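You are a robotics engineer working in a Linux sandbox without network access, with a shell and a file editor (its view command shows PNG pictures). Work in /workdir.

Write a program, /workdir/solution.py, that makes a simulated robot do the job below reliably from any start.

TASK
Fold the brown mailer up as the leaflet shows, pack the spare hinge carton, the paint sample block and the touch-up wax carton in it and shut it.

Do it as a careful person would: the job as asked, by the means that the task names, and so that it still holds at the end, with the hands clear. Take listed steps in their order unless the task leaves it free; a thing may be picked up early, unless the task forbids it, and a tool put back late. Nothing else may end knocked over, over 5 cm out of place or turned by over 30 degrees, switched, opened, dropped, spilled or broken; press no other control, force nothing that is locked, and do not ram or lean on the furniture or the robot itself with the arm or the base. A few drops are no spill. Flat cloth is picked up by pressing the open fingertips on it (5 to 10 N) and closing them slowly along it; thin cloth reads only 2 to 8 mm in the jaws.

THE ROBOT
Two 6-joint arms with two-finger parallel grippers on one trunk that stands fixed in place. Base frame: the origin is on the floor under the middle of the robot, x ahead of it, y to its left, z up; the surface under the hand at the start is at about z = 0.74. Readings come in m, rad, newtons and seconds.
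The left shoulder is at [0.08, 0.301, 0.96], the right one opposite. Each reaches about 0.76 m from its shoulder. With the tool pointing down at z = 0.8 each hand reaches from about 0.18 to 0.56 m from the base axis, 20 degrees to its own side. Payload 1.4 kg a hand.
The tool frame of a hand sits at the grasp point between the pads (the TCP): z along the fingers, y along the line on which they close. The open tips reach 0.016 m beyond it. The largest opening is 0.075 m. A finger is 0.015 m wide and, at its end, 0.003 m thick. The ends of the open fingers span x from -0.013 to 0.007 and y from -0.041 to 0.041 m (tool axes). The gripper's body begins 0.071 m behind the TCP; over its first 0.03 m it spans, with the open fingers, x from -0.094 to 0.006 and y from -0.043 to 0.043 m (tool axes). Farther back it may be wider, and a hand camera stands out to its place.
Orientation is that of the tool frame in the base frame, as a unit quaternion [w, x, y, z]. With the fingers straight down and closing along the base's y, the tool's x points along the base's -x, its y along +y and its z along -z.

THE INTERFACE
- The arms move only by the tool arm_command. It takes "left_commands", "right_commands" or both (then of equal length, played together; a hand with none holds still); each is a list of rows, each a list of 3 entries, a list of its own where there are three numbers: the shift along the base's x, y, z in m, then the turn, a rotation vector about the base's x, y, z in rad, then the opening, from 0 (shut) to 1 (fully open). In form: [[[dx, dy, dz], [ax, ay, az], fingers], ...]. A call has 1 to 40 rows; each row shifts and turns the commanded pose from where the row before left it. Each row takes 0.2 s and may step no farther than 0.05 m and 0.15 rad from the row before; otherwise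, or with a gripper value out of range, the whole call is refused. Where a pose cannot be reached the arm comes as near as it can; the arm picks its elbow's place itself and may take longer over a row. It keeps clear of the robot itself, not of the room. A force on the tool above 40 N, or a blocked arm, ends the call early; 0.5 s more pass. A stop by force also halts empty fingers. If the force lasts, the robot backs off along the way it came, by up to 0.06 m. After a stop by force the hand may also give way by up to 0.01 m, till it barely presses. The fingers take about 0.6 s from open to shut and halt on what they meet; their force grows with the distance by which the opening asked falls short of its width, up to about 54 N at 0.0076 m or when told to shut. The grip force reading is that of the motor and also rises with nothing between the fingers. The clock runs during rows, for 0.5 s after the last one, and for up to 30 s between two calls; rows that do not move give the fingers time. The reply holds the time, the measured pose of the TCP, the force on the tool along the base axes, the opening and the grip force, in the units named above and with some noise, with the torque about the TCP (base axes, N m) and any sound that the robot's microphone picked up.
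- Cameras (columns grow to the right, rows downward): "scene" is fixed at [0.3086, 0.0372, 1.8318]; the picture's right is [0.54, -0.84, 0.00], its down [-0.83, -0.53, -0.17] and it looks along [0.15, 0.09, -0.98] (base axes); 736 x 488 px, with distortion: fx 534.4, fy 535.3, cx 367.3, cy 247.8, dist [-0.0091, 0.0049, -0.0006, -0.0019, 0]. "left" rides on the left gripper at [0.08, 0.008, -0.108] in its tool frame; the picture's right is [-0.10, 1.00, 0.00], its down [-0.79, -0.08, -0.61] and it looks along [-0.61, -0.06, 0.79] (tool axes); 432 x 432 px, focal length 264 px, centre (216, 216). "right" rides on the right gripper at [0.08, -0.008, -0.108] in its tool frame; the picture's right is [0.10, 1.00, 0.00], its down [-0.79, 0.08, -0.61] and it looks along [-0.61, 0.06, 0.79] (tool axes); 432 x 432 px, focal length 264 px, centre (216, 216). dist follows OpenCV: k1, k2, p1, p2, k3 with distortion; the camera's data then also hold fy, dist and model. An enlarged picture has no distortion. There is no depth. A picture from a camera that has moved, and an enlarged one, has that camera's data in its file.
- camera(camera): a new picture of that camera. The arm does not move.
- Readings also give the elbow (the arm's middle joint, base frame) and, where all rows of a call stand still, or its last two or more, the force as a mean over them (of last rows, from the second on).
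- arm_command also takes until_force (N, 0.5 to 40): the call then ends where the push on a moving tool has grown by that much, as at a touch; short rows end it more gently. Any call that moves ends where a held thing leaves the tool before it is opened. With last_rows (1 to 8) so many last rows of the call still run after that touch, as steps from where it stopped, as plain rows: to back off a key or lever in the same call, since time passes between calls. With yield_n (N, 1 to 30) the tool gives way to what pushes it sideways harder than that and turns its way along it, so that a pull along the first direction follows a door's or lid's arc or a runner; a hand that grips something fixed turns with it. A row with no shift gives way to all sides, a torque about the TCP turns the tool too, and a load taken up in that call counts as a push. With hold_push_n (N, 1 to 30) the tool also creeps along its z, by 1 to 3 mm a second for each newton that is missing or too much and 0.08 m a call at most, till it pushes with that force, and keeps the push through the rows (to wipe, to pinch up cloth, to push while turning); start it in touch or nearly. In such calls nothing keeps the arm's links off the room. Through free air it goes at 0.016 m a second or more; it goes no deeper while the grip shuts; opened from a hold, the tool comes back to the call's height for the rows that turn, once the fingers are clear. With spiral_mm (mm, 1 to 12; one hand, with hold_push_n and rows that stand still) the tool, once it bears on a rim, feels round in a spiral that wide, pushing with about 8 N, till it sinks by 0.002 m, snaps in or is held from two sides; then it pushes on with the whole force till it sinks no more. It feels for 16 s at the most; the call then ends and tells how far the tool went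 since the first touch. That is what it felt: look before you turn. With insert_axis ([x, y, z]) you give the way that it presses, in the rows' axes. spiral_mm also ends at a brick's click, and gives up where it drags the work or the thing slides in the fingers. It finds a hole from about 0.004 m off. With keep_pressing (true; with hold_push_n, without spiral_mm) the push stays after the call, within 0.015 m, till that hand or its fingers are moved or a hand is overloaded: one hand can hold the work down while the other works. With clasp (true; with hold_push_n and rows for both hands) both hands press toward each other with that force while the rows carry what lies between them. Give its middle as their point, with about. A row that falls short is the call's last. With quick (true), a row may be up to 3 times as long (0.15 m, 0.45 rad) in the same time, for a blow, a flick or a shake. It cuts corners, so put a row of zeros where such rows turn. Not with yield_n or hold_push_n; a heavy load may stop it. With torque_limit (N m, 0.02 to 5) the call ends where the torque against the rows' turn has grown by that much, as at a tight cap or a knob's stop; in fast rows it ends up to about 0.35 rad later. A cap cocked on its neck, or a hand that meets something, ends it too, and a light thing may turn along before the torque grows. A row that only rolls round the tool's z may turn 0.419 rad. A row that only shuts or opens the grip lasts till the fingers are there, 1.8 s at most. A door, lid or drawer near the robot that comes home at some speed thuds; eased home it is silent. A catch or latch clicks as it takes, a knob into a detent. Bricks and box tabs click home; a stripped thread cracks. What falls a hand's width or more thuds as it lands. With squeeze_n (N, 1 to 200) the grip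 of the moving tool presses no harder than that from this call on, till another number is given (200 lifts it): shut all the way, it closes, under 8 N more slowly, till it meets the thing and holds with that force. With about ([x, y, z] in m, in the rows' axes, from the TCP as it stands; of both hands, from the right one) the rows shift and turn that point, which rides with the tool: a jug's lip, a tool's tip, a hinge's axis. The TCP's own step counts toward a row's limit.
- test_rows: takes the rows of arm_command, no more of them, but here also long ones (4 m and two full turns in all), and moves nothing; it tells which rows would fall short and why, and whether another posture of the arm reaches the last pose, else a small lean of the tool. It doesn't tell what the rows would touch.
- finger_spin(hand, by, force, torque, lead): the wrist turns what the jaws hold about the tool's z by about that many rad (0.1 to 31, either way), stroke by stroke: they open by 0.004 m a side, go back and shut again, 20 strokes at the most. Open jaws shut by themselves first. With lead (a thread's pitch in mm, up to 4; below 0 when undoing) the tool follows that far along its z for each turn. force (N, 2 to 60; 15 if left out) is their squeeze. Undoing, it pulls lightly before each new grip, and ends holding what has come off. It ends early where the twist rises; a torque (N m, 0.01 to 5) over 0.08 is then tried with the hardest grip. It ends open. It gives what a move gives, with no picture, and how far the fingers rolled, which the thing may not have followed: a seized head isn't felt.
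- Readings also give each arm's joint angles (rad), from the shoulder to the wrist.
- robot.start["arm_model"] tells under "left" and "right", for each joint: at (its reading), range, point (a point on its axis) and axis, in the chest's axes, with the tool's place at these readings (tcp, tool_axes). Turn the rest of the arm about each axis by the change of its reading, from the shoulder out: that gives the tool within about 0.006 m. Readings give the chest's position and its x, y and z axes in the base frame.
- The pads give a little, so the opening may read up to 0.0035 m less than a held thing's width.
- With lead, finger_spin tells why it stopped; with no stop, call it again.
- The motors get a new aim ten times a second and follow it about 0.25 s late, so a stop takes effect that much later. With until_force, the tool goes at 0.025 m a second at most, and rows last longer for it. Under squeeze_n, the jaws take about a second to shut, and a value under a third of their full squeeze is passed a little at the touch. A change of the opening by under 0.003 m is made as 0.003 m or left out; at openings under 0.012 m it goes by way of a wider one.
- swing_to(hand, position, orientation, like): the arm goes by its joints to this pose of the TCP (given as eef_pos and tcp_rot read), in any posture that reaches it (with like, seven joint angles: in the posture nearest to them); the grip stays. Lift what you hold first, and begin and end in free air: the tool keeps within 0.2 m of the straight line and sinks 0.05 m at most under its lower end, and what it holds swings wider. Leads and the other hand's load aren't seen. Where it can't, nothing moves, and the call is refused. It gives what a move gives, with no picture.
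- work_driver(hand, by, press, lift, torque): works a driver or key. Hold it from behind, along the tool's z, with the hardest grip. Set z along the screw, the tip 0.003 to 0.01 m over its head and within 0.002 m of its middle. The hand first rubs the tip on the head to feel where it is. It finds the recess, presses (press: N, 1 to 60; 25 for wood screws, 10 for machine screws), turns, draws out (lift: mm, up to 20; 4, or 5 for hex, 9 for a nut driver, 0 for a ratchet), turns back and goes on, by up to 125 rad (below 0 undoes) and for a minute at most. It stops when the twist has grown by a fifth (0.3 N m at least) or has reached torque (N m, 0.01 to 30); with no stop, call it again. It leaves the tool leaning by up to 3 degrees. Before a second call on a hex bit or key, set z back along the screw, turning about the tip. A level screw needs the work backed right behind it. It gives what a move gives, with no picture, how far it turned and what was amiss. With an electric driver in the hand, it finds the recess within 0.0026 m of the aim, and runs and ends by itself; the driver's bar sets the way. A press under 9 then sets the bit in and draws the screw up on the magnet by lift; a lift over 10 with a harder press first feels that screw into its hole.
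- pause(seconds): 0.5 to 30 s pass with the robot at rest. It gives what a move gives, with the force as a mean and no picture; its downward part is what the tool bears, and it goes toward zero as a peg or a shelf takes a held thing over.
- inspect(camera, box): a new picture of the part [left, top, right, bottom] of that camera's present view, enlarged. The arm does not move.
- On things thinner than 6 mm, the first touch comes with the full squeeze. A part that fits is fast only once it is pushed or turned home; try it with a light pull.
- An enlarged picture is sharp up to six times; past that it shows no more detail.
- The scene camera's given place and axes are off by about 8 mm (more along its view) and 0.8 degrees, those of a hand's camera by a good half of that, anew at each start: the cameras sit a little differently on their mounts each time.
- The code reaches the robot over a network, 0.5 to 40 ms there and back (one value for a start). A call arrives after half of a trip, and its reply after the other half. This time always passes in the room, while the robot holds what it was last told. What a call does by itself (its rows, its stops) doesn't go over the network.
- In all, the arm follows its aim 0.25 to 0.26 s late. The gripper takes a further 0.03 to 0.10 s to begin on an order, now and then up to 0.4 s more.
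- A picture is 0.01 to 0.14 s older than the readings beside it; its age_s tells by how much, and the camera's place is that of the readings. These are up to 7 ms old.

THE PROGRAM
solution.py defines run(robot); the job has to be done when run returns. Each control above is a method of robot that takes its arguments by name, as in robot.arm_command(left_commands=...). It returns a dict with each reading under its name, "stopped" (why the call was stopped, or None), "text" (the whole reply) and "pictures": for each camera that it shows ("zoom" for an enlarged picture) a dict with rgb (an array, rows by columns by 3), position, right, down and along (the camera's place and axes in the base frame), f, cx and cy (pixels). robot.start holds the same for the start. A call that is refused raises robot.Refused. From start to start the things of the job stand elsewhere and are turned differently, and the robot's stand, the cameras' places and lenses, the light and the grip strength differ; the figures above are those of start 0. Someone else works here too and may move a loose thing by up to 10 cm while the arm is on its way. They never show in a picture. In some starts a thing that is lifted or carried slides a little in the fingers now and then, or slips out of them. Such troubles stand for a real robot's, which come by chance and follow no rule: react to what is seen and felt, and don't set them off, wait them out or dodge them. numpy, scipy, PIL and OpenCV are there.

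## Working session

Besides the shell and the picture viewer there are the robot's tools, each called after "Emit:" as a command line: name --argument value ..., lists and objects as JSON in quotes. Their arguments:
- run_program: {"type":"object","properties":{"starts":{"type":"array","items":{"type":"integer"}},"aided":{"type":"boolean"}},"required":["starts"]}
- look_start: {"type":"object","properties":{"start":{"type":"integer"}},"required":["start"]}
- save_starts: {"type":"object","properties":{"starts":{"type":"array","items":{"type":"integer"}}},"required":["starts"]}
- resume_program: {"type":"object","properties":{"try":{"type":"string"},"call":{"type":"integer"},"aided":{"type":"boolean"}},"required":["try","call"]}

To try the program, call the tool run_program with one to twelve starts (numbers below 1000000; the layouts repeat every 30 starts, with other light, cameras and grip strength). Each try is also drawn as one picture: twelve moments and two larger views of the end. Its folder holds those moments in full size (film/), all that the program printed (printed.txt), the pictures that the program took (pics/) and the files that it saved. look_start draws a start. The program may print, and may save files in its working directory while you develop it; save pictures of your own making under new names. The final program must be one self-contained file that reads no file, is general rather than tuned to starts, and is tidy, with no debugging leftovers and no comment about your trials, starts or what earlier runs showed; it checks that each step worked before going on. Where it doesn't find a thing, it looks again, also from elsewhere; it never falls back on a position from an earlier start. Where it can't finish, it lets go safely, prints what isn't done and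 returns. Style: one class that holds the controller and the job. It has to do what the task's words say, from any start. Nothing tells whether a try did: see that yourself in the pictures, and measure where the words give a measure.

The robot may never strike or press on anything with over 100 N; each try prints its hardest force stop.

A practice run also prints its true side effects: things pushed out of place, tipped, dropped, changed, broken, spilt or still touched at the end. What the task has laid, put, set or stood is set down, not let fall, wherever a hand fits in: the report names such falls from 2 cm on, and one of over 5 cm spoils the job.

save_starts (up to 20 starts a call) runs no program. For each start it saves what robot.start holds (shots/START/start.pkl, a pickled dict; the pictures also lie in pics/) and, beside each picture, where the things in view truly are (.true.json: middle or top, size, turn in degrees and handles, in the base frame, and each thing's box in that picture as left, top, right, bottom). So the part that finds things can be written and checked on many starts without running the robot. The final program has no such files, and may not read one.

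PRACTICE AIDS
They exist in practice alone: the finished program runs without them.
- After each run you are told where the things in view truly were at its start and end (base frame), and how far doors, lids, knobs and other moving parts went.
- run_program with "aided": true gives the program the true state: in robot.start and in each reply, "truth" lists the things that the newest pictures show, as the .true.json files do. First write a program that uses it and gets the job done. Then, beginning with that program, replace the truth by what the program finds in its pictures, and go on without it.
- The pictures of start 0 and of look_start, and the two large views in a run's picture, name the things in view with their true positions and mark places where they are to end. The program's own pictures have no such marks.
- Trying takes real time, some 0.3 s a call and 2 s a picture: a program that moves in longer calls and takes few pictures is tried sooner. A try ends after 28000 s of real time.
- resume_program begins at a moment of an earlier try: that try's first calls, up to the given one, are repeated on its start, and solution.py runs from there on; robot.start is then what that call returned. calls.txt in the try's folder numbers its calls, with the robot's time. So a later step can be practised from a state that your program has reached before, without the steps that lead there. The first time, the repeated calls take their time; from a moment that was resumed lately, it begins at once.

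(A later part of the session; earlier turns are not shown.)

```bash
cd /workdir; df -h . | tail -1; du -sh runs; ls runs/094_start16 runs/116_start17; ls runs/116_start17/pics | head -8; ls runs/116_start17/pics | wc -l; for r in 079 081 082 083 090 091 093; do echo == $r; cut -c1-150 runs/${r}_start16/printed.txt | head -42; done
```

```text
/dev/vda        252G  2.4G   79G   3% /
919M	runs
runs/094_start16:
calls.txt
film
film.png
pics
printed.txt
snaps.pkl
solution.py

runs/116_start17:
calls.txt
data.pkl
film
film.png
keys.pkl
log.txt
pics
printed.txt
snap149.5.pkl
solution.py
000_left.json
000_left.png
000_right.json
000_right.png
000_scene.json
000_scene.png
007_scene.json
007_scene.png
80
== 079
resume at 179.2 179.2
   [-4  2 -5] [0. 0. 0.] -12 80
   [-6  2 -3] [-0.9 -0.7  1.1] -12 81
   [-8  3  0] [-1.2 -0.7  1.6] -12 84
   [0 2 3] [-0.1 -0.4  1.4] -12 84
   [ 1 -3  2] [ 0.3 -0.1  0.9] -12 84
   [-1  0 -1] [ 1.1  1.5 -0.1] -12 84
   [ 6 -1  2] [1.5 1.4 0.2] -12 84
   [ 7 -2  3] [1.3 1.4 0.3] -12 84
   [ 4 -1  2] [1.1 1.5 0.4] -12 84
   [-2  0  0] [0.9 1.  0.6] -12 84
   [3 1 3] [1.8 1.1 0.2] -12 84
   [ 7  8 10] [1.9 0.6 0.1] -12 80
   [7 3 6] [ 1.1 -1.   0.4] -12 80
   [-1  6  5] [ 0.1 -1.9  0.8] -12 68
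   [0 1 4] [ 2.3 -1.7 -1.5] -12 66
earback[198.9] r: e[4 0 0] F[-2  2  0] BW=66 FW=88 LBE=-10.9 LFE=-12.6 LOW=0.3 L=9.0 RFE=-12.7 @412,-6,741/-91
earback[218.1] r: e[-4  1 -3] F[ 2  2 -2] BW=66 FW=77 LBE=-10.9 LFE=-12.6 LOW=0.3 L=8.9 RFE=88 @412,-6,741/-91
BW=66 FW=77 LBE=-10.9 LFE=-12.6 LOW=0.3 L=8.9 RBE=92 RFE=88 @412,-6,741/-91
hold[229.4] r: e[-7  1  5] F[-2 -2 21] BW=67 FW=77 LBE=-10.9 LFE=-12.6 LOW=0.3 L=8.9 RBE=92 RFE=88 @415,-4,741/-91
   [-3 -2 -6] [0. 0. 0.] 3 79
   [-4  0 -4] [-1.   0.8  1.1] 12 79
   [-8 -2  2] [-1.4  0.6  1.7] 31 79
   [-5 -2  3] [-0.1 -0.   1.1] 38 79
   [ 1  3 -1] [ 1.  -0.7  0.2] 39 79
   [2 0 2] [ 1.3 -1.6  0.1] 54 79
   [5 0 2] [ 1.7 -1.9 -0.2] 63 79
   [3 0 1] [ 1.5 -1.7  0. ] 77 79
   [2 0 2] [ 1.6 -1.5  0.1] 89 79
   [ 1 -1  1] [ 2.1 -1.7 -0.3] 104 79
   [ 5 -1  6] [ 2.4 -1.3 -0.3] 120 79
   [11 -3 10] [ 2.9 -1.3 -1.1] 139 74
   [ 5 -2  3] [ 1.4 -0.1 -0.5] 150 74
   [2 1 2] [0.1 1.2 0.5] 164 74
   [ 0  8 -4] [0.  1.1 0.3] 165 74
earback[249.3] l: e[ 2 -2 -1] F[-3  0  1] BW=74 FW=77 LBE=87 LFE=-12.5 LOW=0.3 RBE=92 RFE=88 @415,-4,741/-91
earback[268.7] l: e[-1  0 -2] F[ 2  0 -2] BW=74 FW=72 LBE=87 LFE=92 LOW=0.3 L=8.8 RBE=92 RFE=88 @415,-4,741/-91
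BW=74 FW=72 LFE=92 LOW=0.3 L=8.8 RBE=92 RFE=88 @415,-4,741/-91
wallup[275.5] l: e[ 2  1 -4] F[ 8  0 -2] BW=84 FW=72 LBE=87 LFE=92 LOW=0.3 RBE=92 RFE=88 @415,-4,741/-91
walloff[279.6] l: e[-4 -2 -1] F[ 2  1 -2] BW=80 FW=72 LBE=87 LFE=92 LOW=0.3 RBE=92 RFE=88 @415,-4,741/-91
pinch[295.7] l: e[2 2 2] F[-1  1  3] w2.9 BW=80 FW=84 LBE=86 LFE=92 L=7.2 RBE=92 RFE=88 @410,-1,741/-88
up[297.6] l: e[ 1  2 -2] F[-1  0 -2] w2.9 BW=80 FW=72 LBE=86 LFE=92 LOW=0.3 L=7.3 RBE=92 RFE=88 @417,-3,756/-87 t13
== 081
resume at 179.2 179.2
BW=80 FW=88 LBE=-12.5 LFE=-12.6 LOW=0.4 RBE=155 RFE=-12.7 @409,-6,741/-92
earback[207.1] r: e[ 1  0 -3] F[0 0 0] BW=80 FW=88 LBE=-12.5 LFE=-12.6 LOW=0.4 RBE=93 RFE=-12.7 @409,-6,741/-92
earback[226.5] r: e[-4  2 -2] F[ 2  1 -2] BW=80 FW=76 LBE=-12.5 LFE=-12.6 LOW=0.4 RBE=93 RFE=85 @410,-6,741/-92
BW=80 FW=76 LBE=-12.5 LFE=-12.6 LOW=0.4 L=8.9 RFE=85 @410,-6,741/-92
hold[238.8] r: e[-7  1  4] F[-4 -2 21] BW=79 FW=76 LFE=-12.6 LOW=0.4 L=8.9 RBE=93 RFE=85 @411,-5,741/-92
BW=73 FW=76 LBE=140 LFE=-12.5 LOW=0.4 RBE=93 RFE=85 @411,-5,741/-92
earback[266.7] l: e[ 0  0 -4] F[-1  0  1] BW=73 FW=76 LBE=82 LFE=-12.5 LOW=0.4 RBE=93 RFE=85 @411,-5,741/-92
earback[286.7] l: e[-6  0 -2] F[ 2 -1 -2] BW=73 FW=76 LBE=82 LFE=90 LOW=0.4 RBE=93 RFE=85 @411,-5,741/-92
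BW=73 FW=76 LFE=90 LOW=0.4 L=8.8 RBE=93 RFE=85 @411,-5,741/-92
wallup BW=83 FW=76 LBE=82 LFE=90 LOW=0.4 RBE=93 RFE=85 @409,-5,741/-91
walloff[299.1] l: e[-4 -2 -3] F[ 3  0 -2] BW=80 FW=76 LBE=82 LOW=0.4 RBE=93 RFE=85 @409,-5,741/-91
pinch[315.0] l: e[1 2 1] F[-1  1  4] w2.9 BW=79 FW=85 LBE=82 LFE=90 L=7.5 RBE=92 RFE=85 @402,-1,741/-87
up[316.9] l: e[ 1  1 -2] F[ 0  0 -2] w2.7 BW=79 FW=72 LBE=82 LFE=90 L=7.5 RBE=92 RFE=85 @411,-5,756/-87 t13
under[321.8] r: e[ -7  -1 -10] F[ 2 -3 -3] BW=79 FW=72 LBE=82 LFE=90 RBE=92 RFE=85 ROW=0.7 @410,-1,757/-87 t13
down[323.8] l: e[1 4 0] F[-4  4  4] w3.6 BW=79 FW=92 LBE=82 LFE=90 RBE=92 RFE=85 RIW=3.0 ROW=5.7 RWT=3.4 @408,0,741/-87
open[326.1] l: e[ 3 -2 -3] F[ 0  0 -2] BW=79 FW=89 LBE=82 LFE=90 L=7.5 RBE=92 RFE=85 RIW=3.0 ROW=4.8 RWT=3.4 @408,0,742/-87
hold[332.4] l: e[-9  3 -2] F[-4  3 22] BW=79 FW=89 LBE=82 LFE=90 LOW=0.4 L=7.6 RFE=85 RIW=3.0 ROW=5.7 RWT=3.3 @408,2,741/-87
wall60 [335.6] O=55.6 T=8.3 I=7.4 FW=87.7 BW=79.3 FE=85.8 BE=92.5 t 0 [ 4 -2 -1] w50.0 [-2  5  2]
wall90 [337.7] O=82.9 T=7.2 I=6.4 FW=87.3 BW=79.3 FE=88.8 BE=92.5 t 0 [ 3 -2  0] w50.0 [-4  4 -4]
over [340.2] O=90.3 T=56.8 I=13.3 FW=87.3 BW=79.5 FE=89.9 BE=93.7 t 0 [3 0 2] w50.2 [-10   5  -2]
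down [343.3] O=90.4 T=66.8 I=58.2 FW=87.3 BW=80.4 FE=90.0 BE=94.7 t 0 [-3 -3  5] w39.8 [-5 11  0]
down2 [345.4] O=89.5 T=62.7 I=86.0 FW=87.3 BW=80.7 FE=89.5 BE=91.2 t 0 [-2 -2  3] w36.7 [-8 11 -5]
== 082
resume at 89.1 89.1
lidback[95.5] l: e[ -2  -3 -16] F[ 0  3 19] r: e[ -9  -7 -18] F[-3 -3  9] BW=143 FW=140 LBE=-15.4 LFE=-8.9 L=-20.9 RBE=-15.4 TF=-3.3 @428,-71,741/0
down[98.6] l: e[ -2  -4 -18] F[ 1  2 19] r: e[-13  -6 -27] F[ 1 -3 20] BW=146 FW=144 LBE=-22.1 LFE=-16.7 L=-4.3 RBE=-22.1 TF=-1.4 @428,-71,741/0
BW=148 FW=147 LBE=-28.9 LFE=-25.1 L=-7.1 RBE=-28.9 TF=-1.4 @428,-71,741/0
away[115.1] l: e[-1  1 -4] F[ 2 -1 -3] r: e[-1  0  0] F[-3  2  2] BW=88 FW=88 LBE=-13.6 LFE=-10.8 L=-1.3 RBE=-13.6 TF=-1.3 @427,-65,741/2
grip[129.0] r: e[-3 -1 -3] F[0 0 2] w29.2 BW=88 FW=88 LBE=-13.6 LFE=-10.8 L=-1.3 @427,-65,741/2
put[134.7] r: e[ 0 -3 -1] F[ 0  1 -2] BW=88 FW=88 LBE=-13.6 LFE=-10.8 L=-1.3 TF=-1.3 @427,-65,741/2
pinch[144.6] r: e[-3  4  1] F[-1 -1  3] w2.7 BW=86 FW=83 LFE=-10.7 L=-1.3 RBE=-13.4 TF=-1.3 @433,-64,741/-3
carried[149.2] r: e[7 0 3] F[4 1 1] w2.7 BW=79 FW=86 LBE=-13.4 LFE=-10.7 L=-1.6 RBE=-13.4 @424,-36,742/-59
free[151.5] r: e[ 4  0 -4] F[ 1  0 -2] BW=79 FW=86 LFE=-10.7 L=-1.6 RBE=-13.4 TF=-1.3 @424,-36,741/-59
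pinch[164.3] r: e[ 3 -1 -4] F[1 0 3] w2.4 BW=79 FW=87 LBE=-13.4 LFE=-10.7 L=-1.6 RBE=-13.4 @418,-42,741/-62
carried[167.6] r: e[-1  3 -1] F[-2 -3  1] w2.4 BW=79 FW=88 LBE=-13.4 LFE=-10.7 LOW=1.5 L=-1.6 RBE=-13.4 @403,-4,744/-92 t1
free[169.9] r: e[0 1 0] F[ 0  0 -2] BW=79 FW=88 LFE=-10.7 L=-1.6 RBE=-13.4 TF=-1.3 @404,-4,741/-92
hold[180.3] l: e[-1  0 -1] F[-3  3 17] BW=79 FW=88 LBE=-13.4 LFE=-10.7 LOW=0.5 L=-1.6 RFE=-10.8 @404,-4,741/-92
BW=78 FW=88 LBE=-13.3 LFE=-10.7 LOW=0.5 RBE=154 RFE=-10.8 @404,-4,741/-92
earback[207.9] r: e[0 0 0] F[-1  1 -1] BW=78 FW=88 LBE=-13.3 LFE=-10.7 LOW=0.5 RBE=92 RFE=-10.8 @404,-4,741/-92
earback[227.3] r: e[-6  1 -1] F[ 2  1 -2] BW=78 FW=76 LBE=-13.3 LFE=-10.7 LOW=0.5 RBE=92 RFE=86 @404,-4,741/-92
BW=78 FW=76 LBE=-13.3 LFE=-10.7 LOW=0.5 RBE=92 RFE=86 @404,-4,741/-92
hold[240.5] r: e[-2  4  4] F[-2  0 20] BW=78 FW=76 LFE=-10.7 LOW=0.5 L=-1.6 RBE=92 RFE=86 @404,-4,741/-92
BW=72 FW=76 LBE=138 LFE=-10.7 LOW=0.5 RBE=92 RFE=86 @404,-4,741/-92
earback[268.2] l: e[ 1  1 -1] F[-2  0  0] BW=72 FW=76 LBE=80 LFE=-10.7 LOW=0.5 RBE=92 RFE=86 @404,-4,741/-92
earback[287.8] l: e[-3 -1 -2] F[ 3 -1 -2] BW=72 FW=75 LBE=80 LFE=90 LOW=0.5 RBE=92 RFE=86 @404,-4,741/-92
BW=72 FW=75 LBE=80 LFE=90 LOW=0.5 RBE=92 RFE=86 @404,-4,741/-92
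wallup BW=91 FW=75 LBE=80 LFE=90 LOW=0.5 L=-6.8 RBE=92 RFE=86 @404,-4,741/-92
walloff[300.4] l: e[-2  0  0] F[ 2  2 -2] BW=88 FW=75 LBE=80 LOW=0.5 RBE=92 RFE=86 @404,-4,741/-92
pinch[316.3] l: e[ 1  3 -3] F[0 1 3] w2.7 BW=86 FW=85 LBE=80 LFE=90 L=-3.1 RBE=92 RFE=86 @397,0,741/-88
up[318.2] l: e[ 1  1 -3] F[-1  0 -3] w2.7 BW=82 FW=71 LBE=80 LFE=90 L=-3.1 RBE=92 RFE=86 @406,-5,757/-89 t15
under[323.1] r: e[-6 -1 -9] F[ 3 -3 -2] BW=81 FW=72 LBE=80 LFE=90 RBE=92 RFE=86 ROW=0.7 @404,0,758/-88 t14
down[325.0] l: e[ 2  6 -2] F[-4  4  2] w3.2 BW=81 FW=92 LBE=80 LFE=90 RBE=92 RFE=86 RIW=3.4 ROW=5.5 RWT=3.8 @403,1,742/-88 t1
open[327.4] l: e[ 3 -2 -3] F[ 0  0 -2] BW=81 FW=88 LBE=80 LFE=90 LOW=0.3 L=-3.0 RBE=92 RFE=86 RIW=3.4 ROW=4.9 RWT=3.6 @403,2,743/-88 t1
hold[335.0] l: e[-2  1 -2] F[-2  2 19] BW=81 FW=88 LBE=80 LFE=90 LOW=0.6 RBE=92 RFE=86 RIW=3.2 ROW=6.2 RWT=3.5 @403,3,741/-88
wall60 [338.2] O=55.3 T=8.4 I=7.5 FW=87.7 BW=81.0 FE=85.7 BE=91.5 t 0 [ 4 -2 -1] w50.0 [-2  5  4]
wall90 [340.3] O=81.1 T=7.3 I=6.6 FW=87.2 BW=81.0 FE=88.6 BE=91.5 t 0 [ 3 -2 -2] w50.0 [-6  1 -3]
over [342.9] O=90.2 T=59.1 I=13.3 FW=87.2 BW=81.1 FE=89.7 BE=92.1 t 0 [4 1 2] w50.2 [-8  5 -2]
down [345.8] O=90.4 T=76.2 I=48.6 FW=87.2 BW=82.2 FE=90.0 BE=94.4 t 0 [-3 -4  4] w39.4 [-4 12  0]
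down2 [347.9] O=89.2 T=75.4 I=73.8 FW=87.2 BW=82.5 FE=89.5 BE=90.7 t 0 [-2 -2  3] w36.6 [-8 11 -6]
== 083
resume at 335.0 335.0
wall90[339.1] r: e[-2  3  2] F[ 4 -2 -1] BW=81 FW=87 LBE=80 LFE=90 LOW=0.6 RBE=92 RIW=6.8 ROW=81 RWT=7.5 @403,3,741/-88
back[342.3] r: e[0 1 0] F[-3  2  1] BW=81 FW=87 LBE=80 LFE=90 LOW=0.6 RBE=92 RIW=1.5 ROW=39 RWT=1.5 @403,3,741/-88
wallup BW=92 FW=87 LBE=80 LFE=90 LOW=0.5 L=-2.8 RBE=92 RIW=0.8 ROW=32 RWT=0.6 @403,3,741/-88
walloff[356.3] r: e[2 3 0] F[ 4  0 -2] BW=88 FW=87 LBE=80 LFE=90 LOW=0.5 L=-2.8 RBE=92 RIW=0.8 RWT=0.6 @403,3,741/-88
wall90 [363.8] O=84.6 T=4.2 I=3.4 FW=86.8 BW=88.0 FE=85.7? BE=91.5 t 0 [ 4 -1 -1] w49.6 [-5  3 -3]
over [366.4] O=90.4 T=57.8 I=13.3 FW=86.8 BW=88.0 FE=85.7? BE=91.5 t 0 [3 1 2] w50.0 [-9  5 -1]
down [369.3] O=90.4 T=99.5 I=21.2 FW=86.8 BW=88.0 FE=85.7? BE=91.1 t 0 [-3 -4  5] w40.1 [-4 12 -1]
down2 [371.5] O=90.3 T=99.3 I=49.0 FW=86.8 BW=87.9 FE=85.7? BE=90.5 t 0 [-3 -2  3] w35.5 [-7 11 -6]
== 090
resume at 417.0 417.0
pinch[433.2] r: e[-1 -2 -3] F[0 0 3] w2.6 BW=88 FW=88 LBE=80 LFE=90 L=-2.5 RBE=90 RFE=90 RIW=86 RLW=-0.4 ROW=90 RWT=93 @399,-1,742/-93
up[435.2] r: e[-2 -4 -4] F[-1  0 -3] w2.6 BW=88 FW=88 LBE=80 LFE=90 L=-2.5 RBE=90 RFE=90 RIW=86 RLW=-0.4 ROW=90 RWT=93 @408,-1,770/-93 t1
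under[440.1] l: e[-5 -1 -7] F[ 3  3 -2] BW=88 FW=88 LBE=80 LFE=90 RBE=90 RFE=90 RIW=86 ROW=90 RWT=93 @409,-1,771/-93 t1
down[442.2] r: e[ 1 -5  2] F[-4 -4  5] w3.2 BW=88 FW=91 LBE=80 LFE=90 LIW=2.3 LOW=3.5 LWT=2.6 RBE=90 RFE=90 RIW=86 RLW=-0.4 ROW=90 RWT=93 @407,-2,746/
open[444.6] r: e[ 0  1 -2] F[ 0 -1 -2] FW=91 LBE=80 LFE=90 LIW=2.3 LOW=3.4 LWT=2.6 L=-2.4 RBE=90 RFE=90 RIW=86 RLW=-0.4 ROW=90 RWT=93 @407,-3,744/-94 
hold[452.6] r: e[-4  4  4] F[-3 -1 22] BW=88 FW=91 LBE=80 LFE=90 LIW=2.6 LOW=5.8 LWT=3.0 L=-2.4 RBE=90 RFE=90 RIW=86 ROW=90 RWT=93 @408,-4,741/-94
wall60 [455.9] O=55.9 T=8.7 I=7.9 FW=91.2 BW=87.7 FE=89.8 BE=85.8 t 0 [ 4  2 -1] w50.3 [-3 -5  5]
wall90 [458.0] O=83.3 T=7.5 I=6.7 FW=91.2 BW=87.9 FE=89.8 BE=88.9 t 0 [ 4  2 -1] w50.3 [-5 -4 -2]
over [460.6] O=90.4 T=44.8 I=13.6 FW=91.2 BW=88.0 FE=90.0 BE=90.0 t 0 [2 2 6] w50.3 [-7 -2  2]
down [463.5] O=90.4 T=74.3 I=11.1 FW=91.2 BW=88.0 FE=90.1 BE=90.0 t 0 [-4  7 13] w39.1 [ 9 -6 17]
down2 [465.7] O=90.4 T=80.4 I=10.7 FW=91.2 BW=88.0 FE=90.1 BE=90.0 t 0 [-7  6 22] w36.4 [ 9 -5 32]
pinch [469.3] O=90.4 T=93.0 I=4.4 FW=91.2 BW=88.0 FE=90.3 BE=90.0 t 0 [-7  3 26] w10.5 [10 -3 44]
NOTE {'stops so far': '1, the hardest at 45 N', 'stopped in row 1 (left hand)': 'the force on the tool passed its limit at 45 N (the readings are from
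STOP stopped in row 1 (left hand): the force on the tool passed its limit at 45 N (the readings are from after the stop); the commanded pose is now th
halted
== 091
resume at 440.1 440.1
down[441.4] r: e[-3 -4  0] F[0 0 1] w2.6 BW=88 FW=88 LBE=80 LFE=90 LIW=2.4 LOW=5.5 LWT=2.7 RFE=90 RIW=86 RLW=-0.4 ROW=90 RWT=93 @409,-2,745/-93 t1
open[443.9] r: e[2 0 0] F[-1 -1 -2] FW=88 LBE=80 LFE=90 LIW=2.4 LOW=4.7 LWT=2.8 L=-2.5 RFE=90 RIW=86 RLW=-0.4 ROW=90 RWT=93 @409,-2,743/-93 t1
hold[451.5] r: e[-4  4  4] F[-3 -2 22] BW=88 FW=88 LBE=80 LFE=90 LIW=2.6 LOW=6.1 LWT=3.0 L=-2.5 RFE=90 RIW=86 ROW=90 RWT=93 @409,-3,741/-93
wall60 [454.7] O=56.1 T=8.6 I=7.7 FW=88.0 BW=87.7 FE=89.8 BE=85.8 t 0 [ 3  2 -1] w50.3 [-3 -6  6]
wall90 [456.8] O=83.5 T=7.5 I=6.7 FW=88.0 BW=87.7 FE=89.8 BE=88.9 t 0 [ 4  1 -1] w50.3 [-4 -4 -2]
over [459.4] O=90.4 T=45.2 I=13.6 FW=88.0 BW=87.7 FE=90.0 BE=90.0 t 0 [2 2 5] w50.3 [-8 -3  2]
down [462.3] O=90.4 T=74.5 I=11.1 FW=88.0 BW=87.7 FE=90.1 BE=90.0 t 0 [-4  7 13] w39.1 [ 8 -5 17]
down2 [464.4] O=90.4 T=80.3 I=10.8 FW=88.0 BW=87.8 FE=90.1 BE=90.0 t 0 [-6  6 23] w36.4 [ 8 -5 32]
pinch [468.1] O=90.4 T=92.2 I=4.8 FW=88.0 BW=87.8 FE=90.2 BE=90.0 t 0 [-6  3 26] w11.2 [10 -4 44]
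hard [470.6] O=88.5 T=98.3 I=1.5 FW=88.1 BW=87.8 FE=91.0 BE=90.2 t 0 [-6  3 24] w0.0 [13 -4 45]
soft [474.0] O=89.0 T=98.1 I=1.5 FW=88.1 BW=87.9 FE=93.5 BE=91.8 t 0 [-6  4 31] w0.0 [11 -4 40]
free [477.4] O=69.6 T=71.1 I=3.4 FW=88.2 BW=87.9 FE=89.2 BE=87.5 t 0 [1 0 0] w38.1 [ 8 -3  2]
tip8 [483.1] O=65.6 T=98.4 I=7.9 FW=88.2 BW=87.9 FE=89.2 BE=87.1 t 0 [1 0 8] w0.0 [-6  1 -5]
tip20 [484.9] O=65.7 T=94.5 I=13.0 FW=88.2 BW=88.0 FE=89.2 BE=87.1 t 0 [ 0 -2 19] w0.0 [-7  2 -8]
off [486.8] O=66.8 T=67.0 I=2.9 FW=88.2 BW=88.0 FE=89.2 BE=87.2 t 0 [ 0  0 -2] w0.0 [ 2 -1  2]
LFE=89 LIW=1.5 LOW=51 LWT=57 RBE=90 RFE=90 RIW=86 RLW=-0.4 ROW=90 RWT=93 @409,-3,741/-93
== 093
resume at 464.0 464.0
(held-stop at 11 of 11 )
lean [473.7] O=90.4 T=96.5 I=63.6 FW=88.1 BW=87.8 FE=90.0 BE=90.0 t 0 [-3  3  3] w35.7 [-2 -8  2]
(held-stop at 2 of 16 )
(held-stop at 8 of 16 )
hard [480.3] O=90.1 T=66.4 I=113.6 FW=88.1 BW=87.9 FE=89.7 BE=89.7 t 2 [ 3 -2  0] w8.3 [-1  4 -2]
soft [483.6] O=90.1 T=67.6 I=112.4 FW=88.1 BW=87.9 FE=89.7 BE=89.7 t 2 [ 2 -2  4] w9.2 [-2  4 -4]
free [486.8] O=71.1 T=54.6 I=61.6 FW=88.1 BW=88.0 FE=88.0 BE=87.7 t 9 [ 0  1 -2] w37.4 [ 2  1 -1]
tip8 [492.6] O=51.6 T=55.9 I=62.8 FW=88.1 BW=88.0 FE=88.0 BE=85.5 t 0 [1 0 9] w0.0 [-5  3 -6]
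tip20 [494.4] O=51.6 T=55.5 I=63.3 FW=88.1 BW=88.1 FE=88.0 BE=85.6 t 0 [ 0 -1 20] w0.0 [-7  3 -9]
off [496.3] O=51.4 T=55.3 I=63.0 FW=88.1 BW=88.1 FE=88.0 BE=85.5 t 0 [-2 -1 -3] w0.0 [3 1 1]
LBE=86 LFE=88 LIW=63 LOW=51 LWT=55 RFE=90 RIW=86 RLW=-0.4 ROW=90 RWT=93 @404,-1,741/-87
```

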